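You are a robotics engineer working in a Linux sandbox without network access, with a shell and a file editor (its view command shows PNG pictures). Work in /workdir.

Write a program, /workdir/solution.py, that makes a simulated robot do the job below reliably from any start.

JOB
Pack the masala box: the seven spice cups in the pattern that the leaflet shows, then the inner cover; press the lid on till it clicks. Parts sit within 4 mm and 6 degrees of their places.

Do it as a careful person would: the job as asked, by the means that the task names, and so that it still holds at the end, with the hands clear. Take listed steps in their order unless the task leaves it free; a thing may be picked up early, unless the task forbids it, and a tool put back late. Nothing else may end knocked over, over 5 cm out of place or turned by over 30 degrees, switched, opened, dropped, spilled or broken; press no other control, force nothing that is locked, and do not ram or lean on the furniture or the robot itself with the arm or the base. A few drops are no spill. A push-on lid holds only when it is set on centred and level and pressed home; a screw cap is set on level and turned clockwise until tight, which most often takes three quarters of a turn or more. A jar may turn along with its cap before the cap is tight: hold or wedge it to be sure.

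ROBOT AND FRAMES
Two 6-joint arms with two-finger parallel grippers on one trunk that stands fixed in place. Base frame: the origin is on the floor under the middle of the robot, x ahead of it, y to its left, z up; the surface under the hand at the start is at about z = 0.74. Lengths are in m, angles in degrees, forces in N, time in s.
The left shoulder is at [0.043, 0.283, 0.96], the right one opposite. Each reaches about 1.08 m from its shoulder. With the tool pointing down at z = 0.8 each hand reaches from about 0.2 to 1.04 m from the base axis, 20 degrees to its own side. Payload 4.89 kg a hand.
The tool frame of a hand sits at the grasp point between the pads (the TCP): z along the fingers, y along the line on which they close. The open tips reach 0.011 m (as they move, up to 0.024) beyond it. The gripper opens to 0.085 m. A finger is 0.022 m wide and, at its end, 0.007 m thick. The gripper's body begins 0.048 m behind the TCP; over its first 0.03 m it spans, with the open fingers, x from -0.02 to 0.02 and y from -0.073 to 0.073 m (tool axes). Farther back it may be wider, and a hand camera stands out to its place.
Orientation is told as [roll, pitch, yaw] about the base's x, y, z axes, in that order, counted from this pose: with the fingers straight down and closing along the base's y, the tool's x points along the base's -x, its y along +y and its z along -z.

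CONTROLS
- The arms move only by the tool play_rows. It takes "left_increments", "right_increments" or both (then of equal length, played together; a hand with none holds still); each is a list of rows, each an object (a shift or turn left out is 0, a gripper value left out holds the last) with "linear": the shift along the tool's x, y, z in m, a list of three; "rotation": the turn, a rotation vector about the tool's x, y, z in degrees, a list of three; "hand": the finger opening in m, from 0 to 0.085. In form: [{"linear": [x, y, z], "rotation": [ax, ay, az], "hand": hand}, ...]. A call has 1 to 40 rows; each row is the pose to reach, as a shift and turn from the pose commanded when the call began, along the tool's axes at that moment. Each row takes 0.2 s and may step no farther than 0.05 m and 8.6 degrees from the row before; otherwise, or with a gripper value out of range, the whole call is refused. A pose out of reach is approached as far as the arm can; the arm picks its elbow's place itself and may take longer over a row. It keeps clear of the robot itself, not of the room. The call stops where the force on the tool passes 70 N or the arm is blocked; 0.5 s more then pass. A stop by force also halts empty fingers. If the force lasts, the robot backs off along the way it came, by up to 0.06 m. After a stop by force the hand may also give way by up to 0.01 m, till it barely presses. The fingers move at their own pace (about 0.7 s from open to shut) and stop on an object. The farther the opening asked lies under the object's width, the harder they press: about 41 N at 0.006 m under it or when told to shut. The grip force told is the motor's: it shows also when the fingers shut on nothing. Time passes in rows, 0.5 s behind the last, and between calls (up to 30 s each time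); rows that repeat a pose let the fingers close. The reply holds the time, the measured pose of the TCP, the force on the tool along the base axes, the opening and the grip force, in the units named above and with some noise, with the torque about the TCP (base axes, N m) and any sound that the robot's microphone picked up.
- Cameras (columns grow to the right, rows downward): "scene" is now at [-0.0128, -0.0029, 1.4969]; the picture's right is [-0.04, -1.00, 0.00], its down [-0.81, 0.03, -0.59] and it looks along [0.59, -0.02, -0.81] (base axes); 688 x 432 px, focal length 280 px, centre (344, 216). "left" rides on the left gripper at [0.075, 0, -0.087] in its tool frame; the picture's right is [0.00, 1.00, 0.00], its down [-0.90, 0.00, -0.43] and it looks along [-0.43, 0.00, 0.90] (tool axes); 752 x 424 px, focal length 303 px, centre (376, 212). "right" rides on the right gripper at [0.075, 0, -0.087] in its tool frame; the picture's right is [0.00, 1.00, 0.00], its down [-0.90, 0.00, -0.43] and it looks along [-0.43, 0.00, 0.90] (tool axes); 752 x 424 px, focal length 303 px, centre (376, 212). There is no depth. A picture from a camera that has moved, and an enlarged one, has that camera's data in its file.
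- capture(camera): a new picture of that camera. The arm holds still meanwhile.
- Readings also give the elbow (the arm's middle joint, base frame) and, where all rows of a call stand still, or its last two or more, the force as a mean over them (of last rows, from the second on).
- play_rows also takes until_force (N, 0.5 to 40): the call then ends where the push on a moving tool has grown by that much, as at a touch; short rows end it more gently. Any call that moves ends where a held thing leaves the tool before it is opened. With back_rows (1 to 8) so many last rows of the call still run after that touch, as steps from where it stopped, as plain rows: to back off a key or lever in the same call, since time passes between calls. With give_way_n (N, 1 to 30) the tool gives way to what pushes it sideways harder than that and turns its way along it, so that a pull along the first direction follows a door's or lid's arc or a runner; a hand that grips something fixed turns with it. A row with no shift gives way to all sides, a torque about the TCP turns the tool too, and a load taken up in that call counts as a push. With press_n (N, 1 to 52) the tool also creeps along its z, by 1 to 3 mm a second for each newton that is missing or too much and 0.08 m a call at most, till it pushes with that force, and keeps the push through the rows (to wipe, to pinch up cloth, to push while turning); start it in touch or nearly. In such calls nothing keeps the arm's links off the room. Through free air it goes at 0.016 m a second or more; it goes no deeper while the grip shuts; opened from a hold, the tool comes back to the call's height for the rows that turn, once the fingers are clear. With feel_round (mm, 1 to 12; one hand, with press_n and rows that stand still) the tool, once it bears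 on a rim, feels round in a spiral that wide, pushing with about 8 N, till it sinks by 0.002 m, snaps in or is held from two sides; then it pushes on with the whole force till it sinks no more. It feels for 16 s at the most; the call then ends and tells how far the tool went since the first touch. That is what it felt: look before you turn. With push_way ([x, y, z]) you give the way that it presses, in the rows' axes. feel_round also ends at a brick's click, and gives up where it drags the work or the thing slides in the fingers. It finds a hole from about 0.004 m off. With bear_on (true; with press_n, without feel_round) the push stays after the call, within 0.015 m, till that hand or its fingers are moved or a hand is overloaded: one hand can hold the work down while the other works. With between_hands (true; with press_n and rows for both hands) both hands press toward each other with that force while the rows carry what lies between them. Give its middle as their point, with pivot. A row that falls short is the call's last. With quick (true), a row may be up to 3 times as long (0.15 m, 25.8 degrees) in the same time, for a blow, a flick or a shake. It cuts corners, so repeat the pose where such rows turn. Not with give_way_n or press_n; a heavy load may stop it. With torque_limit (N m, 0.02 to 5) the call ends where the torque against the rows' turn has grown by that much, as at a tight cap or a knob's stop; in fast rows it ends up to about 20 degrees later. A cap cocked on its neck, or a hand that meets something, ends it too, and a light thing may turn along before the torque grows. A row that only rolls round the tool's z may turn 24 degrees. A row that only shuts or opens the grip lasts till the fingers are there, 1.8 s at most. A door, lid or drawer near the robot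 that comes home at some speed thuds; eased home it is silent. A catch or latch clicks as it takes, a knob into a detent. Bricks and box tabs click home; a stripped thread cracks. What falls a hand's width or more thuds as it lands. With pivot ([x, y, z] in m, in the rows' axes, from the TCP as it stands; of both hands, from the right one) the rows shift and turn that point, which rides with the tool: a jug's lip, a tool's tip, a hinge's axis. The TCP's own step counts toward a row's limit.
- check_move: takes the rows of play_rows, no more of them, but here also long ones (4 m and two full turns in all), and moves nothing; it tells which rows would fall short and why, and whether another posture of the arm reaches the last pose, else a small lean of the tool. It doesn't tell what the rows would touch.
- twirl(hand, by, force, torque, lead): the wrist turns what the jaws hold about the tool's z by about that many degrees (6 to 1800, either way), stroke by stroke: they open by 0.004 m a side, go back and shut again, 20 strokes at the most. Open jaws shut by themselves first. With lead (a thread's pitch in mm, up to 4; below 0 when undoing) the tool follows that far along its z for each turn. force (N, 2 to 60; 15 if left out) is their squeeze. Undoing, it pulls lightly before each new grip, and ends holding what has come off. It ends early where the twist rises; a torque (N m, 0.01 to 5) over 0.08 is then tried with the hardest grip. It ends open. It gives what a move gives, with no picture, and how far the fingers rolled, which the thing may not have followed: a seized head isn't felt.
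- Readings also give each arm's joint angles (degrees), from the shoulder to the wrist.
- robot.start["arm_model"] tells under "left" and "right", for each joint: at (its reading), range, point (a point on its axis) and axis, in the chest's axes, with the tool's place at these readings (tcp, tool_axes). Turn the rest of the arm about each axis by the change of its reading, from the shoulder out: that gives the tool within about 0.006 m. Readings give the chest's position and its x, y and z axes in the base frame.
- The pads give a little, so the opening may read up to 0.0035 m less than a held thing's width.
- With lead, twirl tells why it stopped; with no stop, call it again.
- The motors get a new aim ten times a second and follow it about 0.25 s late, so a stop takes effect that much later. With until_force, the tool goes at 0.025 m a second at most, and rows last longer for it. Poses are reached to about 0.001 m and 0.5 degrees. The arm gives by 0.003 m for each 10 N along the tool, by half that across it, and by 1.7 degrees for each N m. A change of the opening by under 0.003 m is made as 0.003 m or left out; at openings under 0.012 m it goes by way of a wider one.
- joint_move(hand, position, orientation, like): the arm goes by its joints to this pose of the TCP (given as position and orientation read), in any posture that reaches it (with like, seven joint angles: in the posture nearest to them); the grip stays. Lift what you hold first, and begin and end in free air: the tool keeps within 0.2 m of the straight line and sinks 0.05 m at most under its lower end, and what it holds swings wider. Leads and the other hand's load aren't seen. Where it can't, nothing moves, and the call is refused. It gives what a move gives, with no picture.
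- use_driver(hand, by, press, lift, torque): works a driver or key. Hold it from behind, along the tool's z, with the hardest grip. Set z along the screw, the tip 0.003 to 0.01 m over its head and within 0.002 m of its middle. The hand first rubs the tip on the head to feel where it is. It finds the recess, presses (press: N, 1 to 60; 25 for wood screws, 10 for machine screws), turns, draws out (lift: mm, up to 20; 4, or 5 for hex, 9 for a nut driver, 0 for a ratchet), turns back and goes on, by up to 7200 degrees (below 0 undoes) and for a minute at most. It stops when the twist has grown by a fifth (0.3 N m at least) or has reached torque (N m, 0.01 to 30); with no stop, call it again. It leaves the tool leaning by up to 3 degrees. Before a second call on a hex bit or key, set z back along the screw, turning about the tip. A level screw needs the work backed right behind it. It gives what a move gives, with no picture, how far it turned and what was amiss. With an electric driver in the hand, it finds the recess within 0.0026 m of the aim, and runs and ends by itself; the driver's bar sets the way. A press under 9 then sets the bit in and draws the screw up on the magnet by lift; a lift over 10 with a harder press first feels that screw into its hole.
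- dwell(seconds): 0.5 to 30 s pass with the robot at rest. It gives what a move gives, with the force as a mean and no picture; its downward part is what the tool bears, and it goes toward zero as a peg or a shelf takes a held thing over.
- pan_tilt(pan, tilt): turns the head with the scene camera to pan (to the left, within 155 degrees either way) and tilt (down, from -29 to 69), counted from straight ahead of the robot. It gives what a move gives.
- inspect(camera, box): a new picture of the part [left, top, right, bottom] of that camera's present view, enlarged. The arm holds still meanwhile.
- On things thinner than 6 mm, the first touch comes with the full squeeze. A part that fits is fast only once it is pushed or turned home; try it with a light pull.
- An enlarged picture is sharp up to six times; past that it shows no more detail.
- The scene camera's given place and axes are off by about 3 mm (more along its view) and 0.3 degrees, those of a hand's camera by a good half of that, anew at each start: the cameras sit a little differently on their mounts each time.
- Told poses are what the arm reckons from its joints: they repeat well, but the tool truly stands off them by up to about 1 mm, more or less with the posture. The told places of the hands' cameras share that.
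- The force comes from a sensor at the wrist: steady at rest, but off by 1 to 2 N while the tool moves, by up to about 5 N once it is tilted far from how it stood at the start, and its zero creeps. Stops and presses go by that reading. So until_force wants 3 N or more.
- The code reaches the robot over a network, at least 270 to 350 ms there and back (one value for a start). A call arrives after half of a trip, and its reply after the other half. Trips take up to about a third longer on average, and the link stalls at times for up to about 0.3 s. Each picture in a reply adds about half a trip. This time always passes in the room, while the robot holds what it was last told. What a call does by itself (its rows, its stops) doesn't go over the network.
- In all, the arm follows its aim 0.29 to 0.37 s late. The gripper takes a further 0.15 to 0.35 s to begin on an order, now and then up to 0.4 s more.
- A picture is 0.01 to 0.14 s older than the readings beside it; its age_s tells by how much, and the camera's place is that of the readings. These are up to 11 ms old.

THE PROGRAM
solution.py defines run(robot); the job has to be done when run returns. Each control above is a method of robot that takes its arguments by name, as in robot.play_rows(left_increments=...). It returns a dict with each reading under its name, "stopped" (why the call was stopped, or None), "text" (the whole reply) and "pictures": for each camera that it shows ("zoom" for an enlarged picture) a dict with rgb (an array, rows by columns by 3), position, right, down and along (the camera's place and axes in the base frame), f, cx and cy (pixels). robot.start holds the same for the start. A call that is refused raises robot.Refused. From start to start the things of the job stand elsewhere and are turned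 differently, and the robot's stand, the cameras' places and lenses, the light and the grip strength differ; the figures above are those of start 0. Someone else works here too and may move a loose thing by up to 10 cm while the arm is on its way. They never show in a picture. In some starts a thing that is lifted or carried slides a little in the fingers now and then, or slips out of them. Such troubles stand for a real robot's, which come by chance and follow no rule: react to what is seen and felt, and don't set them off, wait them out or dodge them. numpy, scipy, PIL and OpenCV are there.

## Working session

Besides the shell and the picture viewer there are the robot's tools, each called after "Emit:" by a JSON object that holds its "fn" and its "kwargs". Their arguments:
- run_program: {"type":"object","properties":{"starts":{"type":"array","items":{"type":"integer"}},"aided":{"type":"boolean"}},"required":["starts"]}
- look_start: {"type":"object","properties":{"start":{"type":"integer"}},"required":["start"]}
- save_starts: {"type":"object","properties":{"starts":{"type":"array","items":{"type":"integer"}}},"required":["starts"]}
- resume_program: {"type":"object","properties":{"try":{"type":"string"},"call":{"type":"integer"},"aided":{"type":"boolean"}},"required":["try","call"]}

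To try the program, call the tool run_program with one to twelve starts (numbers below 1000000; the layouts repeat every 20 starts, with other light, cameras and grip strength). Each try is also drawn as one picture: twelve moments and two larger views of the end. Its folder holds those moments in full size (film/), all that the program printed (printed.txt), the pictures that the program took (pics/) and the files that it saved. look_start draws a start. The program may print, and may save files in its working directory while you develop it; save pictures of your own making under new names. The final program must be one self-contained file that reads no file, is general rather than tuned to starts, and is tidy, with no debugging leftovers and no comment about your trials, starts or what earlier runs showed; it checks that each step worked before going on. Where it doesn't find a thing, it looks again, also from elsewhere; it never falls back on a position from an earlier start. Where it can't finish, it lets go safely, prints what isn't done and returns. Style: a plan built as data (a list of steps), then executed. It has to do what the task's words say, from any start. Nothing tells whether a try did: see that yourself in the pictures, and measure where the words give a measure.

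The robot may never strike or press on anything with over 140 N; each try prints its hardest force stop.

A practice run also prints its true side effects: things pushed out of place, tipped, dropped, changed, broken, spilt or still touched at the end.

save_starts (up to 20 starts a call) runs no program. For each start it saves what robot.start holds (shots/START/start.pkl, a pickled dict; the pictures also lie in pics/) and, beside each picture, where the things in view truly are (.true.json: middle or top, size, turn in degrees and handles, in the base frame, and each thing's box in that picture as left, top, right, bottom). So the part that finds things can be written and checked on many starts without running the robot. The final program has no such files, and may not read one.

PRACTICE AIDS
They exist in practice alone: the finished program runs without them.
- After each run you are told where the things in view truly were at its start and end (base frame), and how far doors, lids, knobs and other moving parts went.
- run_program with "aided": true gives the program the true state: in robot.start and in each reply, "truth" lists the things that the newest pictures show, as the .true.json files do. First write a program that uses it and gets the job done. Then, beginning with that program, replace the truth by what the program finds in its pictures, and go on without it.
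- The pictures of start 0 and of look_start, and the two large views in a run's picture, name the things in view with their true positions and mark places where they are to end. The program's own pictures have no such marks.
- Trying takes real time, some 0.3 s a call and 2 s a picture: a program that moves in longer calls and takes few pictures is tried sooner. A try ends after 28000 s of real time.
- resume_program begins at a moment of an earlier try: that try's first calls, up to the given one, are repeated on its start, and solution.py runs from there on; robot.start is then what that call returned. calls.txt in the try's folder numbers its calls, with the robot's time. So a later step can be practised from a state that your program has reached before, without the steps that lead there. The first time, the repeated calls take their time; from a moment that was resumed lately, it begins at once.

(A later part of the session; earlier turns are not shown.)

```bash
cd /workdir && cat dev/build.sh && cat dev/vision.py
```

```text
#!/bin/bash
# build.sh final | dev [hookfile]
cd /workdir
if [ "$1" = final ]; then cat dev/vision.py dev/main.py > solution.py
else cat dev/vision.py dev/main.py > solution.py; if [ -n "$2" ]; then sed "/^#HOOK/r $2" dev/spy.py >> solution.py; else cat dev/spy.py >> solution.py; fi; fi
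python3 -m py_compile solution.py && wc -l solution.py
"""Pack a masala box: seven spice cups as its leaflet shows, the inner cover, then the lid."""
import re
from dataclasses import dataclass, field

import cv2
import numpy as np
from scipy.optimize import least_squares, linear_sum_assignment
from scipy.spatial.transform import Rotation

# ---------------------------------------------------------------- the parts (m)

UP = np.array([0.0, 0.0, 1.0])
TABLE_Z = 0.74                      # roughly; each hand feels for the exact height
WORK_MIDDLE = np.array([0.67, 0.0, TABLE_Z])
WORK_SPAN = (0.45, 0.80)


@dataclass(frozen=True)
class Shape:
    """A round part. Its pose is the middle of its foot and the direction of its axis."""
    radius: float
    height: float
    circles: tuple                  # (radius, height, width): a thin rim, or an edge if width is 0
    knob: tuple = None              # (radius, length)


CUP = Shape(0.028, 0.036, ((0.0269, 0.036, 0.0013),))
BOX = Shape(0.091, 0.049, ((0.0888, 0.049, 0.0014),))
COVER = Shape(0.087, 0.019, ((0.0865, 0.003, 0), (0.0796, 0.0033, 0)), (0.009, 0.016))
LID = Shape(0.095, 0.046, ((0.0937, 0.0104, 0), (0.0833, 0.015, 0)), (0.014, 0.018))
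SPICE_LEVEL = 0.029                 # top of the spice over the cup's foot
BOX_FLOOR = 0.004
LID_SEAT = 0.040                    # the lid's foot over the box's foot once it is home
PITCH = 0.058                       # from the middle cup to the six round it
SHEET = (0.42, 0.30)


def unit(vector):
    return vector / np.linalg.norm(vector)


def heading(degrees):
    return np.array([np.cos(np.radians(degrees)), np.sin(np.radians(degrees))])


def apart(a, b):
    """Level distance between two places."""
    return float(np.linalg.norm(np.asarray(a)[:2] - np.asarray(b)[:2]))


def angle_between(a, b):
    return float(np.degrees(np.arccos(np.clip(np.dot(a, b), -1, 1))))


def plane_axes(normal):
    first = unit(np.cross([0.0, 1.0, 0.0], normal))
    return np.array([first, np.cross(normal, first)])


def ring_points(centre, radii, axis=UP, count=36):
    """Points on circles round an axis: count x len(radii) x 3."""
    outward = heading(np.arange(count) * 360 / count).T @ plane_axes(axis)
    return centre + outward[:, None] * np.asarray(radii)[None, :, None]


# ---------------------------------------------------------------- seeing

class View:
    """A picture with its camera. For a hand camera, it knows what the gripper hides."""

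    def __init__(self, picture, tool=None, opening=0.0, mount=None):
        self.image = np.sqrt(np.asarray(picture["rgb"], np.float32) / 255)
        self.axes = np.array([picture["right"], picture["down"], picture["along"]], float)
        self.eye = np.array(picture["position"], float)
        self.focal = picture["f"]
        self.middle = np.array([picture["cx"], picture["cy"]], float)
        self.tool, self.opening = tool, opening
        if mount is not None:
            self.eye += tool[1] @ mount

    def pixel(self, points):
        local = (np.asarray(points) - self.eye) @ self.axes.T
        return self.middle + self.focal * local[..., :2] / np.maximum(local[..., 2:], 1e-3)

    def ray(self, pixel):
        return np.append((np.asarray(pixel) - self.middle) / self.focal, 1) @ self.axes

    def colours(self, points):
        uv = (self.pixel(points) - 0.5).astype(np.float32)
        return cv2.remap(self.image, uv[..., 0], uv[..., 1], cv2.INTER_LINEAR,
                         borderMode=cv2.BORDER_REPLICATE)

    def sees(self, points):
        uv = self.pixel(points)
        seen = ((uv > 2) & (uv < np.array(self.image.shape[1::-1]) - 2)).all(-1)
        if self.tool is not None:
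            place, axes = self.tool
            eye, local = (self.eye - place) @ axes, (points - place) @ axes
            for face in (0.014, 0.0, -0.014):
                share = (face - eye[0]) / np.minimum(local[..., 0] - eye[0], -1e-6)
                y = np.abs(eye[1] + share * (local[..., 1] - eye[1])) - self.opening / 2
                z = eye[2] + share * (local[..., 2] - eye[2])
                finger = (z < 0.026) & (y > -0.005) & (y < 0.011 + np.maximum(0.012 - z, 0))
                seen &= ~((share < 1) & (finger | (z < -0.03)))
        return seen


def stitch(tiles):
    """One picture from enlarged pictures of equal scale, all from the same camera place."""
    cx, cy = (max(tile[key] for tile in tiles) for key in ("cx", "cy"))
    corners = [(round(cy - tile["cy"]), round(cx - tile["cx"])) for tile in tiles]
    rows, columns = tiles[0]["rgb"].shape[:2]
    canvas = np.zeros((*(np.max(corners, 0) + (rows, columns)), 3), np.uint8)
    for tile, (top, left) in zip(tiles, corners):
        canvas[top:top + rows, left:left + columns] = tile["rgb"]
    return {**tiles[0], "rgb": canvas, "cx": cx, "cy": cy}


@dataclass
class Fit:
    """Where a part was seen, and the share of its visible circles that the picture bears out."""
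    foot: np.ndarray
    axis: np.ndarray
    support: float

    @property
    def tilt(self):
        return angle_between(self.axis, UP)


def ring_score(flat, seen, radius):
    """For each pixel, the share of a circle round it (radius in pixels) that edges run along."""
    flat, seen = cv2.GaussianBlur(flat, (0, 0), 0.7), seen.astype(np.float32)
    gx, gy = (cv2.Sobel(flat, cv2.CV_32F, *order, scale=1 / 8) for order in ((0, 1), (1, 0)))
    weight = seen / ((gx * gx + gy * gy).sum(-1) + 0.012 ** 2)
    span = np.arange(-round(radius) - 3, round(radius) + 4)
    u, v = np.meshgrid(span, span, indexing="ij")
    ring = np.exp(-(np.hypot(u, v) - radius) ** 2)
    ring, twice = ring / ring.sum(), 2 * np.arctan2(v, u)

    def round_ring(image, factor):
        return cv2.filter2D(image, -1, ring * factor, borderType=cv2.BORDER_CONSTANT)

    along = (round_ring((gx * gx - gy * gy).sum(-1) * weight, np.cos(twice))
             + round_ring((2 * gx * gy).sum(-1) * weight, np.sin(twice)))
    return along / np.maximum(round_ring(seen, 1), 0.7)


def circle_candidates(view, shape, foot, axis, span, count, least=0.2, cell=0.002):
    """The likeliest feet of a part within `span` of a guess, across its axis, with scores."""
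    margin = shape.radius + 3 * cell
    u, v = np.meshgrid(*(np.arange(-half - margin, half + margin, cell) for half in span),
                       indexing="ij")
    feet = foot + np.dstack([u, v]) @ plane_axes(axis)
    score = np.zeros(u.shape, np.float32)
    for radius, height, _ in shape.circles:
        points = feet + height * axis
        score += ring_score(view.colours(points), view.sees(points), radius / cell)
    score /= len(shape.circles)
    score[(np.abs(u) > span[0]) | (np.abs(v) > span[1])] = 0
    found = []
    while len(found) < count and score.max() > least:
        best = np.unravel_index(np.argmax(score), score.shape)
        found.append((feet[best], float(score[best])))
        score[np.hypot(u - u[best], v - v[best]) < 0.012] = 0
    return found


STRIP_STEP = 0.0002


def circle_response(view, foot, axis, circle, window):
    """How much each point near a circle looks like it: angles x radial offsets."""
    radius, height, width = circle
    blur = np.linalg.norm(foot - view.eye) / view.focal
    reach = max(3, round(max(width, 1.3 * blur if width else 0.8 * blur) / STRIP_STEP))
    half = round(window / STRIP_STEP) + reach + 3
    offsets = np.arange(-half, half + 1) * STRIP_STEP
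    points = ring_points(foot + height * axis, radius + offsets, axis, 120)
    side = np.cross(axis, points[:, -1:] - points[:, :1]) * 0.0006 / np.ptp(offsets)
    strip = sum(view.colours(points + k * side) for k in (-1, 0, 1)) / 3
    strip = cv2.GaussianBlur(strip, (0, 0), sigmaX=1.2, sigmaY=0.01)
    inner, outer = np.roll(strip, reach, 1), np.roll(strip, -reach, 1)
    step = outer - inner
    if width:       # a rim's colour is no blend of the colours on its two sides
        blend = np.clip(((strip - inner) * step).sum(-1) / ((step ** 2).sum(-1) + 1e-6), 0, 1)
        response = np.linalg.norm(strip - inner - blend[..., None] * step, axis=-1)
    else:
        response = np.linalg.norm(step, axis=-1) / 2
    seen = view.sees(points[:, half])
    response[:, :reach] = response[:, -reach:] = response[~seen] = 0
    return offsets, points, response, seen


def best_shift(view, shape, foot, axis, search):
    """The shift across its axis, up to `search`, that lays a part's circles on the picture."""
    steps = np.arange(-search, search + 1e-6, 0.0004)
    shifts = np.dstack(np.meshgrid(steps, steps)).reshape(-1, 2) @ plane_axes(axis)
    total = 0
    for circle in shape.circles:
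        offsets, points, response, _ = circle_response(view, foot, axis, circle, 1.5 * search)
        response = cv2.GaussianBlur(response / (response + 0.04), (0, 0), sigmaX=2, sigmaY=0.01)
        outward = (points[:, -1] - points[:, 0]) / np.ptp(offsets)
        column = np.round((shifts @ outward.T - offsets[0]) / STRIP_STEP).astype(int)
        total = total + response[np.arange(len(outward)), column].sum(1)
    return shifts[np.argmax(total)]


def circle_marks(view, shape, foot, axis, window):
    """Rays to the points that look most like the circles, with weight, radius and height."""
    marks, visible = [], 0
    for circle in shape.circles:
        offsets, points, response, seen = circle_response(view, foot, axis, circle, window)
        near = np.exp(-0.5 * (offsets / window) ** 2) * (np.abs(offsets) <= window + 0.0003)
        rows = np.arange(len(response))[:, None]
        peak = np.argmax(response * near, 1)[:, None]
        around = np.clip(peak + np.arange(-3, 4), 0, len(offsets) - 1)
        top = response[rows, around]
        top = np.maximum(top - 0.6 * top.max(1, keepdims=True), 0) + 1e-9
        rays = (points[rows, around] * top[..., None]).sum(1) / top.sum(1)[:, None] - view.eye
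        strength = response[rows, peak][:, 0]
        table = np.c_[rays, strength / (strength + 0.04), np.tile(circle[:2], (len(rays), 1))]
        marks.append(table[strength > 0.012])
        visible += seen.sum()
    return np.vstack(marks), max(visible, 40 * len(shape.circles))


def fit_part(view, shape, foot, axis=UP, freedom=2, search=0.004, windows=(0.002, 0.001)):
    """Refine a pose: 2 freedoms shift it level, 3 also up and down, 5 also tilt it."""
    foot = foot + best_shift(view, shape, foot, axis, search)
    blur = max(1.0, np.linalg.norm(foot - view.eye) / view.focal / 0.0009)
    for window in blur * np.array(windows):
        marks, visible = circle_marks(view, shape, foot, axis, window)
        if len(marks) < 12:
            return Fit(foot, axis, 0.0)
        rays, weights, radii, heights = marks[:, :3], *marks[:, 3:].T

        def posed(change):
            change = np.pad(change, (0, 5 - freedom))
            return foot + change[:3], unit(axis + np.append(change[3:], 0) / shape.radius)

        def misses(change):
            place, direction = posed(change)
            centres = place + heights[:, None] * direction - view.eye
            hits = rays * ((centres @ direction) / (rays @ direction))[:, None]
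            return np.linalg.norm(hits - centres, axis=1) - radii

        change = least_squares(lambda c: misses(c) * weights, np.zeros(freedom), loss="cauchy",
                               f_scale=window / 8, x_scale=0.001, max_nfev=25).x
        support = (np.abs(misses(change)) < 0.0004 * blur).sum() / visible
        foot, axis = posed(change)
    return Fit(foot, axis, float(support))


def leaning_axes(axis, tilts):
    return [unit(point) for point in
            ring_points(axis, np.tan(np.radians(tilts)), axis, 8).transpose(1, 0, 2).reshape(-1, 3)]


def find_part(view, shape, guesses, span, taken=(), held=False):
    """A part's pose from the first guess (foot, axis) that leads to it, or None."""
    freedom = 5 if shape.knob else 3 if held or shape is BOX else 2
    windows = (0.004, 0.002, 0.001) if shape.knob else (0.002, 0.001)
    for foot, axis in guesses:
        candidates = circle_candidates(view, shape, foot, axis, (span, span), 3 + 2 * len(taken))
        free = [place for place, _ in candidates
                if all(apart(place, other) > 0.04 for other in taken)]
        fits = [fit_part(view, shape, place, axis, freedom, windows=windows) for place in free[:3]]
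        fits = [fit for fit in fits if shape is not BOX or abs(fit.foot[2] - foot[2]) < 0.007]
        best = max(fits, key=lambda fit: fit.support, default=None)
        if best and best.support > (0.7 if shape.knob else 0.4 if held else 0.5):
            return best
    return None


def patch_colour(view, points, share=50):
    """Log colour of the visible points, or None if hardly any is visible."""
    seen = view.sees(points)
    if seen.sum() < 8:
        return None
    return 2 * np.log(np.percentile(view.colours(points)[seen], share, axis=0) + 0.1)


def table_colour(view, shape, foot):
    return patch_colour(view, ring_points(foot, shape.radius + np.array([0.03, 0.04, 0.05])))


def spice_colour(view, foot):
    """Of the lit grains rather than the shade between them."""
    return patch_colour(view, ring_points(foot + SPICE_LEVEL * UP, np.linspace(0.003, 0.017, 8)), 75)


# ---------------------------------------------------------------- the leaflet

def four_corners(contour):
    """Corners of a four-sided outline from its fitted sides: top left first, then clockwise."""
    rough = cv2.approxPolyDP(cv2.convexHull(contour), 0.04 * cv2.arcLength(contour, True), True)
    if len(rough) != 4:
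        return None
    rough, outline = rough[:, 0].astype(float), contour[:, 0].astype(np.float32)
    spokes = rough - rough.mean(0)
    rough = rough[np.argsort(np.arctan2(spokes[:, 1], spokes[:, 0]))]
    sides = []
    for start, end in zip(rough, np.roll(rough, -1, 0)):
        length, way = np.linalg.norm(end - start), unit(end - start)
        along, across = ((outline - start) @ np.array([way, [-way[1], way[0]]]).T / length).T
        points = outline[(along > 0.05) & (along < 0.95) & (np.abs(across) < 0.06)]
        if len(points) < 10:
            return None
        dx, dy, x, y = cv2.fitLine(points, cv2.DIST_L1, 0, 0.01, 0.01)[:, 0]
        sides.append(np.cross([x, y, 1], [x + dx, y + dy, 1]))
    corners = np.cross(np.roll(sides, 1, 0), sides)
    return corners[:, :2] / corners[:, 2:] + 0.5


def find_sheet(view):
    """The leaflet's corners in the room: a pale rectangle of its size that stands on the table."""
    pale = cv2.GaussianBlur(view.image.min(-1), (0, 0), 0.7)
    brush = np.ones((max(3, round(view.focal / 70)),) * 2, np.uint8)
    best, least = None, 0.12
    for level in np.arange(0.45, 0.95, 0.05):
        contours, _ = cv2.findContours((pale > level).astype(np.uint8), cv2.RETR_EXTERNAL,
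                                       cv2.CHAIN_APPROX_NONE)
        for contour in contours:
            if cv2.contourArea(contour) < (0.15 * view.focal) ** 2:
                continue
            solid = cv2.drawContours(np.zeros(pale.shape, np.uint8), [contour], -1, 1, cv2.FILLED)
            pieces, _ = cv2.findContours(cv2.morphologyEx(solid, cv2.MORPH_OPEN, brush),
                                         cv2.RETR_EXTERNAL, cv2.CHAIN_APPROX_NONE)
            corners = four_corners(max(pieces, key=cv2.contourArea)) if pieces else None
            if corners is None:
                continue
            rays = np.array([view.ray(corner) for corner in corners])
            depths = np.linalg.lstsq((rays[1:] * [[1], [-1], [1]]).T, rays[0], rcond=None)[0]
            sheet = rays * np.append(1, depths)[:, None]
            sheet = view.eye + sheet * SHEET[0] / np.linalg.norm(sheet[1] - sheet[0])
            across, down = sheet[1] - sheet[0], sheet[3] - sheet[0]
            misfit = (abs(np.linalg.norm(down) - SHEET[1]) + abs(across @ down) / SHEET[0]
                      + abs(across[2]) + abs(sheet[2:, 2].mean() - TABLE_Z))
            if misfit < least:
                best, least = sheet, misfit
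    return best


def read_pattern(view, sheet):
    """The leaflet's last panel, the box from above, as a list of (bearing, colour).

    The top of the drawing is the far side of the box, bearing 0. The ring comes first, clockwise
    and ending with the top cup, as in the leaflet's list of parts. The middle cup has no bearing.
    """
    cell = 0.0007
    right, down = sheet[1] - sheet[0], sheet[3] - sheet[0]
    u, v = np.meshgrid(np.arange(0.63, 1, cell / SHEET[0]), np.arange(0.5, 1, cell / SHEET[1]))
    panel = sheet[0] + u[..., None] * right + v[..., None] * down
    flat, seen = view.colours(panel), view.sees(panel)
    scores = {radius: ring_score(flat, seen, radius) for radius in range(45, 95)}
    best = max(score.max() for score in scores.values())
    outline = max(radius for radius, score in scores.items() if score.max() > 0.8 * best)
    if best < 0.5:
        return None
    middle = panel[np.unravel_index(np.argmax(scores[outline]), u.shape)]
    to_sheet = -np.array([down / SHEET[1], right / SHEET[0]]) * (outline - 1) * cell / LID.radius

    def disc(bearing, inner, outer):
        spots = ring_points(np.zeros(3), np.linspace(inner, outer, 5), count=18)[..., :2]
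        return middle + (spots + (0 if bearing is None else PITCH * heading(bearing))) @ to_sheet

    def unevenness(top):
        discs = [view.colours(disc(top - 60 * k, 0.010, 0.024)) for k in range(6)]
        return np.mean([colours.std((0, 1)).mean() for colours in discs])

    top = 15 * round(min(range(-30, 30), key=unevenness) / 15)
    if unevenness(top) > 0.6 * unevenness(top + 30):
        return None
    pattern = [(top - 60 * k, patch_colour(view, disc(top - 60 * k, 0.004, 0.018)))
               for k in range(1, 7)]
    pattern.append((None, patch_colour(view, disc(None, 0.018, 0.022))))
    return None if any(colour is None for _, colour in pattern) else pattern


def colour_gaps(first, second):
    """Gaps between two lists of log colours; brightness, which light changes, counts less."""
    gap = np.asarray(first)[:, None] - np.asarray(second)[None]
    bright = gap.mean(-1, keepdims=True)
    return ((gap - bright) ** 2).sum(-1) + 0.3 * bright[..., 0] ** 2


def match_to_print(printed, spices):
    """For each printed colour, the index of its spice. Print has its own cast and contrast."""
    def standard(colours):
        colours = np.array(colours) - np.mean(colours, 0)
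        return colours / colours.std()

    return linear_sum_assignment(colour_gaps(standard(printed), standard(spices)))[1]
```

```bash
cd /workdir && cat dev/main.py
```

```text
# ---------------------------------------------------------------- the hands

REACH = (0.28, 0.895)               # from an arm's upright axis, with the tool pointing down
TIP = 0.0238                        # how far the fingertips reach beyond the TCP
FINGER_WIDTH = 0.022
WIDE = 0.085
TRAVEL = 0.13                       # an empty hand's TCP over the table
TOUCH_N = 4


class Trouble(Exception):
    """A step has not worked out. It may be tried again."""


def tool_axes(roll=0.0, pitch=0.0, yaw=0.0):
    turn = Rotation.from_euler("xyz", [roll, pitch, yaw], degrees=True)
    return turn.as_matrix() @ np.diag([-1.0, 1.0, -1.0])


def turn_onto(start, end):
    """The least rotation that takes one direction to another."""
    return Rotation.from_quat([*np.cross(start, end), 1 + np.dot(start, end)]).as_matrix()


def camera_pose(picture):
    return np.array(picture["position"]), np.array([picture[k] for k in ("right", "down", "along")])


class Hand:
    """One arm with its gripper and camera."""

    def __init__(self, robot, name):
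        self.robot, self.name = robot, name
        self.pivot = np.add(robot.start["chest position"],
                            robot.start["arm_model"][name]["point"][0])
        self.note(robot.start)
        self.aim = self.place
        eye, camera = camera_pose(robot.start["pictures"][name])
        self.eye_in_tool, self.tool_in_camera = (eye - self.place) @ self.axes, camera @ self.axes
        self.mount = np.zeros(3)    # how far the camera sits off its told place, in tool axes
        self.table = TABLE_Z
        self.load = None
        self.grasp = None           # the load's foot and axis, in tool axes
        self.clicked = False

    def note(self, reply):
        self.place = np.array(reply[f"{self.name}_position"])
        self.axes = tool_axes(*reply[f"{self.name}_orientation"])
        self.opening = reply[f"{self.name}_opening"]

    def reaches(self, place):
        return REACH[0] <= apart(place, self.pivot) <= REACH[1]

    def posture(self, place, yaw=0.0):
        """Tool axes for a place: upright if that reaches it, else leaning out as far as needed."""
        x, y = (place - self.pivot)[:2]
        short = np.hypot(x, y) - REACH[1]
        if short <= 0:
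            return tool_axes(yaw=yaw)
        return tool_axes(0, *np.degrees([-min(short / 0.22, 0.5), np.arctan2(y, x)]))

    def look(self):
        picture = self.robot.capture(camera=self.name)["pictures"][self.name]
        eye, camera = camera_pose(picture)
        axes = Rotation.from_matrix(camera.T @ self.tool_in_camera).as_matrix()
        return View(picture, (eye - axes @ self.eye_in_tool, axes), self.opening, self.mount)

    def play(self, rows, goal, **options):
        """Run rows that should end at `goal`. Tells whether they were stopped."""
        reply = self.robot.play_rows(**{f"{self.name}_increments": rows}, **options)
        self.note(reply)
        self.clicked |= bool(re.search(r"heard:.*(snap|click)", reply["text"]))
        arrived = np.linalg.norm(self.place - goal) < 0.0015 and not reply["stopped"]
        self.aim = goal + 0.3 * (self.place - goal) if arrived else self.place
        if self.load and "left the tool" in (reply["stopped"] or ""):
            part, self.load = self.load, None
            part.foot = np.append(self.place[:2], self.table)
            raise Trouble(f"the {part.name} slipped out of the fingers")
        return bool(reply["stopped"])

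    def move(self, *path, axes, opening=None, speed=0.24):
        """Go through free air along a path, setting off and arriving gently."""
        path = np.array([self.aim, *path])
        marks = np.append(0, np.cumsum(np.linalg.norm(np.diff(path, axis=0), axis=1)))
        turn = Rotation.from_matrix(self.axes.T @ axes).as_rotvec(degrees=True)
        steps = max(marks[-1] / (0.2 * speed), np.linalg.norm(turn) / 8) * np.pi / 2
        count = int(np.clip(np.ceil(steps), 1, 40))
        rows = []
        for share in (1 - np.cos(np.pi * np.arange(1, count + 1) / count)) / 2:
            point = np.array([np.interp(share * marks[-1], marks, line) for line in path.T])
            rows.append({"linear": list((point - self.aim) @ self.axes),
                         "rotation": list(share * turn),
                         **({} if opening is None else {"hand": opening})})
        self.play(rows, path[-1])
        if np.linalg.norm(self.place - path[-1]) > 0.02:
            raise Trouble(f"the {self.name} hand did not get where it was sent")

    def creep(self, goal, force=TOUCH_N):
        """Go straight and slowly until something resists. Tells how much of the way is left."""
        way = goal - self.aim
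        count = int(np.clip(np.ceil(np.linalg.norm(way) / 0.002), 1, 40))
        rows = [{"linear": list(way @ self.axes * (k + 1) / count)} for k in range(count)]
        stopped = self.play(rows, goal, until_force=force)
        return float((goal - self.place) @ unit(way)) if stopped else 0.0

    def set_opening(self, opening):
        self.play([{"hand": opening}], self.aim)

    def press(self, force, **options):
        self.play([{}] * 6, self.aim, press_n=force, **options)
        self.aim = self.place

    def rise(self, height=TRAVEL, speed=0.12):
        if self.place[2] < self.table + height - 0.005:
            self.move(np.append(self.aim[:2], self.table + height), axes=self.axes, speed=speed)

    def note_grasp(self, foot, axis, place, axes):
        self.grasp = (foot - place) @ axes, axis @ axes

    def carrying_pose(self, foot, yaw=None):
        """The tool's place and axes that have the load stand level with its foot at `foot`."""
        offset, axis = self.grasp
        axes = self.axes if yaw is None else tool_axes(yaw=yaw)
        axes = turn_onto(axes @ axis, UP) @ axes
        return foot - axes @ offset, axes


# ---------------------------------------------------------------- the job

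@dataclass(frozen=True)
class Grip:
    """How a part is taken: the fingertips' height over its foot, and the three openings."""
    height: float
    approach: float
    hold: float
    release: float


# Packed cups leave no room for fingers between them, so the fingers spread inside the rim.
GRIPS = {CUP: Grip(0.0305, 0.022, 0.039, 0.029),
         COVER: Grip(0.0055, 0.04, 0.0, 0.04),
         LID: Grip(0.026, 0.05, 0.0, 0.05)}
CARRY = BOX.height + 0.015          # a carried part's foot over the table
LOOKOUTS = (((0.50, 0.50, 1.08), 0), ((0.36, 0.66, 1.08), 12), ((0.62, 0.55, 1.10), -12))
VANTAGES = ((0.0, 0.0, TRAVEL), (-0.04, 0.0, 0.22))
TOLERANCE = 0.0022
TILT_TOLERANCE = 2.5
PRESSES_N = (28, 40, 50)


@dataclass(eq=False)
class Part:
    name: str
    shape: Shape
    seat: np.ndarray = None         # where its foot belongs, from the box's foot
    foot: np.ndarray = None         # where it was last seen; None if it has to be looked for
    axis: np.ndarray = field(default_factory=UP.copy)
    home: np.ndarray = None         # where it last stood on the table
    colour: np.ndarray = None
    packed: bool = False


class Job:
    """What is known of the table, and the actions that the plan is made of."""

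    def __init__(self, robot):
        self.robot = robot
        self.hands = [Hand(robot, "left"), Hand(robot, "right")]
        self.box = Part("box", BOX)
        self.cups = [Part(f"cup no. {k + 1}", CUP) for k in range(7)]
        self.cover = Part("inner cover", COVER, seat=(BOX_FLOOR + CUP.height) * UP)
        self.lid = Part("lid", LID, seat=LID_SEAT * UP)
        self.parts = [self.cover, self.lid, self.box, *self.cups]
        self.scene = self.sheet = self.printed = None

    # ------------------------------------------------------------ getting about

    def travel(self, hand, goal, axes, opening=None):
        """Move one hand with the other out of its way. Go sideways only in front of the leaflet."""
        for other in self.hands:
            if other is not hand:
                self.park(other)
        path = [goal]
        if self.sheet is not None and apart(hand.place, goal) > 0.05:
            limit = self.sheet[:, 0].min() - 0.10
            path = [np.append(min(end[0], limit), end[1:]) for end in (hand.aim, goal)] + path
        hand.move(*path, axes=axes, opening=opening, speed=0.18 if hand.load else 0.24)

    def park(self, hand, rest=LOOKOUTS[0][0]):
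        rest = np.array(rest) * (1, np.sign(hand.pivot[1]), 1)
        if np.linalg.norm(hand.place - rest) > 0.02:
            hand.rise()
            hand.move(rest, axes=tool_axes())

    def yaw_at(self, foot):
        """Over the ring of cups, the fingers close along the box's wall to keep clear of it."""
        if not PITCH / 2 < apart(foot, self.box.foot) < BOX.radius:
            return 0.0
        x, y = (foot - self.box.foot)[:2]
        return (np.degrees(np.arctan2(y, x)) + 90) % 180 - 90

    def hand_for(self, part, box_foot):
        """The nearer hand of those that reach a part and its seat. Knobs allow a leaning tool."""
        able = [hand for hand in self.hands if hand.reaches(box_foot + part.seat)
                and (hand.reaches(part.foot) or hand is self.nearest(part.foot) and part.shape.knob)]
        return min(able, key=lambda hand: apart(hand.pivot, part.foot), default=None)

    def nearest(self, place):
        return min(self.hands, key=lambda hand: apart(hand.pivot, place))

    # ------------------------------------------------------------ looking from afar

    def lookouts(self):
        """Turn the head and stand the hands aside, in another way each time."""
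        for rest, pan in LOOKOUTS:
            for hand in self.hands:
                self.park(hand, rest)
            self.robot.pan_tilt(pan=pan, tilt=50)
            self.scene = View(self.robot.capture(camera="scene")["pictures"]["scene"])
            yield

    def enlarged(self, box):
        return self.robot.inspect(camera="scene", box=[int(edge) for edge in box])["pictures"]["zoom"]

    def close_up(self, points):
        pixels = self.scene.pixel(points).reshape(-1, 2)
        box = np.clip([pixels.min(0) - 10, pixels.max(0) + 10], 0, self.scene.image.shape[1::-1])
        return View(self.enlarged(box.ravel()))

    def overviews(self):
        rows, columns = self.scene.image.shape[:2]
        corners = [(round(u * columns), round(v * rows)) for v in (0.16, 0.43) for u in (0.17, 0.47)]
        for _ in self.lookouts():
            yield View(stitch([self.enlarged((u, v, u + 0.364 * columns, v + 0.364 * rows))
                               for u, v in corners]))
            for hand in self.hands:
                yield hand.look()

    def read_leaflet(self):
        for _ in self.lookouts():
            self.sheet = find_sheet(self.scene)
            pattern = self.sheet is not None and read_pattern(self.close_up(self.sheet), self.sheet)
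            if pattern:
                self.printed = [colour for _, colour in pattern]
                for cup, (bearing, _) in zip(self.cups, pattern):
                    offset = (0, 0) if bearing is None else PITCH * heading(bearing)
                    cup.seat = np.append(offset, BOX_FLOOR)
                return
        raise Trouble("the leaflet could not be read")

    def survey(self):
        """Find every part that is not packed yet, and tell the cups apart by their spices."""
        wanted = [part for part in self.parts if not part.packed]
        for part in wanted:
            part.foot, part.axis = None, UP
        spices = {}
        for view in self.overviews():
            for shape in (COVER, LID, BOX, CUP):
                missing = [part for part in wanted if part.shape is shape and part.foot is None]
                for part, foot in zip(missing, self.sightings(view, shape)):
                    part.foot = part.home = foot
                    if shape is CUP:
                        spices[part] = spice_colour(view, foot) - table_colour(view, CUP, foot)
            if all(part.foot is not None for part in wanted):
                break
        else:
            raise Trouble("not found: " + ", ".join(p.name for p in wanted if p.foot is None))
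        self.follow_box()
        if spices:
            self.name_cups(list(spices), list(spices.values()))

    def sightings(self, view, shape):
        """The feet of parts of one shape that stand clear of all that is known, best first."""
        for foot, score in circle_candidates(view, shape, WORK_MIDDLE, UP, WORK_SPAN, 16, 0.6):
            outline = view.pixel(self.sheet).astype(np.float32)
            on_sheet = cv2.pointPolygonTest(outline, tuple(view.pixel(foot)), False) > 0
            if not on_sheet and self.clearance(foot, shape) > -0.02:
                fit = fit_part(view, shape, foot)
                if score + fit.support / 2 > 0.9:
                    yield fit.foot

    def clearance(self, foot, shape, apart_from=None):
        others = [part for part in self.parts
                  if part.foot is not None and not part.packed and part is not apart_from]
        return min((apart(foot, part.foot) - shape.radius - part.shape.radius for part in others),
                   default=1.0)

    def name_cups(self, cups, spices):
        """Share out the places where cups were seen: by the print at first, later by memory."""
        feet = [cup.foot for cup in cups]
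        if cups[0].colour is None:
            order = match_to_print(self.printed, spices)
        else:
            order = linear_sum_assignment(colour_gaps([cup.colour for cup in cups], spices))[1]
        for cup, index in zip(cups, order):
            cup.foot = cup.home = feet[index]
            cup.colour = spices[index]

    # ------------------------------------------------------------ looking from close by

    def follow_box(self):
        for part in self.parts:
            if part.packed:
                part.foot = self.box.foot + part.seat

    def over_box(self, part):
        return apart(part.foot, self.box.foot) < BOX.radius + part.shape.radius - 0.01

    def see(self, view, hand, part, span=0.13):
        """Look for a part round its last place in a hand's picture. Tells whether it is there."""
        ground = np.append(part.foot[:2], hand.table)
        guesses = [(ground, UP)]
        if part is not self.box and self.over_box(part):
            guesses.insert(0, (ground + part.seat[2] * UP, UP))
        if part.shape.knob:
            guesses += [(part.foot, part.axis), (ground + BOX.height * UP, UP)]
            guesses += [(ground + part.shape.radius * np.hypot(*axis[:2]) * UP, axis)
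                        for axis in leaning_axes(UP, (16, 26))]
        taken = [other.foot for other in self.cups if part.shape is CUP and other is not part]
        fit = find_part(view, part.shape, guesses, span, taken)
        if fit:
            part.foot, part.axis = fit.foot, fit.axis
            if part is self.box:
                self.follow_box()
            elif not self.over_box(part):
                part.home = np.append(fit.foot[:2], hand.table)
        return fit is not None

    def visit(self, hand, part, opening):
        """Bring a hand over a part and measure where it is, following it if it has been moved."""
        vantages = iter(VANTAGES)
        vantage = next(vantages)
        for _ in range(5):
            goal = np.append(part.foot[:2], hand.table) + vantage
            self.travel(hand, goal, hand.posture(goal), opening if vantage is VANTAGES[0] else WIDE)
            view = hand.look()
            if not self.see(view, hand, part):
                vantage = next(vantages, None)
                if vantage is None:
                    break
            elif apart(goal, part.foot) < 0.025:
                return view
            else:
                vantage = VANTAGES[0]
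        part.foot = None
        raise Trouble(f"the {part.name} is not where it was")

    def gauge(self, hand):
        """On the empty box, find how high the table is and how the camera sits on the hand."""
        self.get_ready()
        looks = [(self.visit(hand, self.box, GRIPS[CUP].approach), self.box.foot)]
        if not hand.reaches(self.box.foot):
            raise Trouble("the box is out of reach")
        floor = self.box.foot + (BOX_FLOOR + TIP) * UP
        hand.move(floor + 0.06 * UP, axes=tool_axes(), speed=0.12)
        if not hand.creep(floor - 0.01 * UP, force=3):
            raise Trouble("the box's floor was not felt")
        table = hand.place[2] - TIP - BOX_FLOOR
        hand.rise()
        for yaw in (-60, 60):
            self.travel(hand, self.box.foot + 0.15 * UP, tool_axes(yaw=yaw))
            view = hand.look()
            if not self.see(view, hand, self.box):
                raise Trouble("the box has been moved")
            looks.append((view, self.box.foot))
        equations = np.vstack([np.c_[np.eye(3)[:, :2], -view.tool[1]] for view, _ in looks])
        feet = np.ravel([foot - table * UP for _, foot in looks])
        solution = np.linalg.lstsq(equations, feet, rcond=None)[0]
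        if np.abs(equations @ solution - feet).max() > 0.0008 or abs(solution[4]) > 0.007:
            raise Trouble("the looks at the box do not agree")
        hand.table, hand.mount = table, solution[2:]

    # ------------------------------------------------------------ keeping things within reach

    def get_ready(self):
        """See that every loose part is found, and that a hand reaches both it and its seat."""
        if any(part.foot is None for part in self.parts):
            self.survey()
        loose = [part for part in self.parts if not part.packed and part is not self.box]
        for cup in self.cups:
            if cup in loose and not self.over_box(cup):
                self.pull(cup, lambda foot: any(hand.reaches(foot) for hand in self.hands))
        self.pull(self.box, lambda foot: all(hand.reaches(foot) for hand in self.hands)
                  and all(self.hand_for(part, foot) for part in loose))

    def pull(self, part, suits):
        """Unless its place suits, hook the rim of a cup or the box and slide it to one that does."""
        hand = self.nearest(part.foot)
        if not suits(part.foot):
            self.visit(hand, part, 0.0)
        if suits(part.foot):
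            return
        shifts = [np.append(length * heading(bearing), 0) for length in np.arange(0.01, 0.2, 0.005)
                  for bearing in range(90, 271, 10)]
        shifts = [shift for shift in shifts if suits(part.foot + shift - 0.008 * unit(shift))]
        if not shifts:
            raise Trouble(f"no place suits the {part.name}")
        shift = min(shifts, key=lambda shift: np.linalg.norm(shift) - 5 * min(
            0, *(self.clearance(part.foot + share * shift, part.shape, part) - 0.005
                 for share in (0.5, 1))))
        hook = part.foot + (part.shape.radius - 0.022) * unit(shift)
        axes = hand.posture(hook)
        hook = hook + (part.shape.height - 0.005 + FINGER_WIDTH / 2 * abs(axes[2, 0])) * UP
        hook = hook - TIP * axes[:, 2]
        self.travel(hand, hook + 0.02 * UP, axes)
        if hand.creep(hook) > 0.002:
            raise Trouble(f"the fingers did not get inside the rim of the {part.name}")
        hand.creep(hook + shift + 0.01 * unit(shift), force=15)
        hand.creep(hand.aim - 0.005 * unit(shift))
        hand.rise()
        part.foot = part.foot + shift
        self.visit(hand, part, 0.0)
        if not suits(part.foot):
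            raise Trouble(f"the {part.name} is still out of reach")

    # ------------------------------------------------------------ packing

    def pick(self, hand, part):
        """Take a part that the hand has just visited, and lift it clear of everything."""
        grip = GRIPS[part.shape]
        self.visit(hand, part, grip.approach)
        if part.shape is CUP and not hand.reaches(part.foot):
            raise Trouble(f"the {part.name} is out of this hand's reach")
        axes = hand.posture(part.foot, self.yaw_at(part.foot) if part.shape is CUP else 0.0)
        if part.axis @ UP < np.cos(np.radians(TILT_TOLERANCE)):
            axes = turn_onto(UP, part.axis) @ axes

        def tool_place(height):
            height += FINGER_WIDTH / 2 * abs(axes[:, 0] @ part.axis)
            return part.foot + height * part.axis - TIP * axes[:, 2]

        hand.move(tool_place(part.shape.height + 0.012), axes=axes, speed=0.15)
        if not find_part(hand.look(), part.shape, [(part.foot, part.axis)], 0.004, held=True):
            raise Trouble(f"the {part.name} has been moved")
        if hand.creep(tool_place(grip.height)) > 0.002:
            raise Trouble(f"the fingers did not get down to the {part.name}")
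        hand.set_opening(grip.hold)
        if part.shape.knob and abs(hand.opening - 2 * part.shape.knob[0]) > 0.005:
            hand.set_opening(grip.release)
            raise Trouble(f"the fingers missed the knob of the {part.name}")
        hand.load, part.packed = part, False
        centred = hand.aim + (part.foot[2] - hand.place[2]) * UP      # the grip draws it there
        hand.note_grasp(part.foot if part.shape.knob else centred, part.axis, hand.aim, axes)
        lowest = part.foot[2] - part.shape.radius * np.hypot(*part.axis[:2])
        hand.move(hand.aim + max(hand.table + CARRY - lowest, 0.02) * UP, axes=axes, speed=0.12)

    def see_load(self, hand):
        """Measure how the load sits in the fingers now. Returns the picture."""
        view, part = hand.look(), hand.load
        place, axes = view.tool
        foot, axis = place + axes @ hand.grasp[0], axes @ hand.grasp[1]
        axes_to_try = [axis] + (leaning_axes(axis, (6, 12)) if part.shape.knob else [])
        fit = find_part(view, part.shape, [(foot, a) for a in axes_to_try], 0.008, held=True)
        if fit is None:
            raise Trouble(f"the {part.name} is not in the fingers as it should be")
        if part.shape.knob:
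            hand.note_grasp(fit.foot, fit.axis, place, axes)
        return view

    def line_up(self, hand, part):
        """Hold the load level over its seat. Returns the tool's place once the load is seated."""
        for _ in range(5):
            view = self.see_load(hand)
            arrived = apart(hand.place, self.box.foot + part.seat) < 0.03
            if arrived and part.shape is CUP and not self.see(view, hand, self.box):
                self.box.foot = None
                raise Trouble("the box is not where it was")
            seat = np.append(self.box.foot[:2], hand.table) + part.seat
            if not hand.reaches(seat):
                raise Trouble(f"the seat of the {part.name} is out of reach")
            place, axes = hand.carrying_pose(seat, None if part.shape.knob else self.yaw_at(seat))
            if (arrived and apart(place, hand.aim) < 0.0008
                    and angle_between(axes[:, 2], hand.axes[:, 2]) < 1):
                return place
            self.travel(hand, place + (CARRY - part.seat[2]) * UP, axes)
        raise Trouble(f"the {part.name} could not be lined up with its seat")

    def set_in(self, hand, part):
        """Lower the load onto its seat: a cup to just over the floor, the others till they bear."""
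        for _ in range(3):
            place = self.line_up(hand, part)
            hover = hand.aim
            hand.creep(place + (-0.003 if part.shape.knob else 0.0007) * UP)
            if hand.place[2] - place[2] < (0.004 if part.shape.knob else 0.0025):
                return self.let_go(hand)
            hand.move(hover, axes=hand.axes, speed=0.12)
        raise Trouble(f"the {part.name} does not go down to its seat")

    def let_go(self, hand):
        part, hand.load = hand.load, None
        part.foot, part.axis = hand.place + hand.axes @ hand.grasp[0], UP
        hand.set_opening(GRIPS[part.shape].release)
        hand.rise()

    def put_back(self, hand):
        """Stand the load on the table where it came from."""
        part = hand.load
        place, axes = hand.carrying_pose(np.append(part.home[:2], hand.table),
                                         None if part.shape.knob else 0.0)
        hand.rise(place[2] + CARRY - hand.table)
        self.travel(hand, place + CARRY * UP, axes)
        hand.creep(place - (0.01 if part.shape.knob else 0.0) * UP)
        self.let_go(hand)

    def seated(self, hand, part):
        """Whether a part, as last seen, lies at its seat within the tolerances."""
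        seat = np.append(self.box.foot[:2], hand.table) + part.seat
        return (apart(part.foot, seat) < TOLERANCE and abs(part.foot[2] - seat[2]) < 0.004
                and angle_between(part.axis, UP) < TILT_TOLERANCE)

    def pack(self, part):
        """Move one part to its seat and check that it lies there."""
        self.get_ready()
        hand = self.hand_for(part, self.box.foot)
        if part.shape.knob:
            if self.over_box(part):
                self.pick(hand, part)
                self.put_back(hand)
            self.visit(hand, self.box, WIDE)    # once carried, the part hides the box
        self.pick(hand, part)
        self.set_in(hand, part)
        view = hand.look()
        seen = (part is self.lid or self.see(view, hand, self.box)) and self.see(view, hand, part)
        part.packed = seen and self.seated(hand, part)
        if not part.packed:
            raise Trouble(f"the {part.name} does not lie at its seat")

    def check_places(self):
        """With all cups in view, set again any that has shifted."""
        for _ in range(4):
            self.get_ready()
            hand = self.nearest(self.box.foot)
            view = self.visit(hand, self.box, WIDE)
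            astray = [cup for cup in self.cups
                      if not (self.see(view, hand, cup, span=0.015) and self.seated(hand, cup))]
            if not astray:
                return
            for cup in astray:
                self.pack(cup)
        raise Trouble("the cups do not stay at their seats")

    def check_spices(self):
        """Compare the packed spices with the leaflet, out of the hands' shade."""
        self.clear_hands()
        view = self.close_up(ring_points(self.box.foot, [0.14]))
        found = circle_candidates(view, BOX, self.box.foot, UP, (0.025, 0.025), 1, least=0.5)
        if not found:
            self.box.foot = None
            raise Trouble("the box is not where it was")
        spices = [spice_colour(view, found[0][0] + cup.seat) for cup in self.cups]
        if list(match_to_print(self.printed, spices)) != list(range(len(self.cups))):
            raise Trouble("the spices do not lie as the leaflet shows them")

    def press_lid(self):
        """Press on the knob with shut fingers till the lid clicks, then check that it is level."""
        hand = self.nearest(self.lid.foot)
        self.visit(hand, self.lid, 0.0)
        axes = hand.posture(self.lid.foot)
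        knob = self.lid.foot + LID.height * UP - TIP * axes[:, 2]
        hand.move(knob + 0.01 * UP, axes=axes, speed=0.12)
        if not hand.creep(knob - 0.008 * UP):
            raise Trouble("the lid's knob was not felt")
        for force in PRESSES_N:
            hand.press(force)
            if any(other.clicked for other in self.hands):
                break
        hand.rise()
        self.visit(hand, self.lid, 0.0)
        if not any(other.clicked for other in self.hands):
            raise Trouble("the lid did not click")
        if (abs(self.lid.foot[2] - hand.table - LID_SEAT) > 0.003
                or angle_between(self.lid.axis, UP) > TILT_TOLERANCE):
            raise Trouble("the lid does not sit level on the box")

    def clear_hands(self):
        for hand in self.hands:
            self.park(hand)

    def make_safe(self):
        """After trouble: put down what is held and get the fingers up."""
        for hand in self.hands:
            if hand.load:
                self.put_back(hand)
            hand.rise()


# ---------------------------------------------------------------- the plan

ATTEMPTS = 6


@dataclass
class Step:
    text: str
    action: callable
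    arguments: tuple = ()


def make_plan(job):
    return [
        Step("read the leaflet", job.read_leaflet),
        Step("find the parts", job.survey),
        *(Step(f"gauge the {hand.name} hand", job.gauge, (hand,)) for hand in job.hands),
        *(Step(f"set {cup.name} in its place", job.pack, (cup,)) for cup in job.cups),
        Step("check the cups' places", job.check_places),
        Step("check the pattern against the leaflet", job.check_spices),
        Step("lay the inner cover on the cups", job.pack, (job.cover,)),
        Step("set the lid on", job.pack, (job.lid,)),
        Step("press the lid till it clicks", job.press_lid),
        Step("take the hands clear", job.clear_hands),
    ]


def succeeds(robot, text, action, *arguments):
    try:
        action(*arguments)
    except (Trouble, robot.Refused) as trouble:
        print(f"{text}: {trouble}")
        return False
    return True


def carry_out(job, step):
    for _ in range(ATTEMPTS):
        if succeeds(job.robot, step.text, step.action, *step.arguments):
            return True
        if not any(succeeds(job.robot, "make safe", job.make_safe) for _ in range(3)):
            break
    return False


def run(robot):
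    job = Job(robot)
    plan = make_plan(job)
    while plan and carry_out(job, plan[0]):
        plan.pop(0)
    if plan:
        succeeds(robot, "take the hands clear", job.clear_hands)
        print("Not done:", "; ".join(step.text for step in plan))
    else:
        print("The box is packed and its lid has clicked home.")
```

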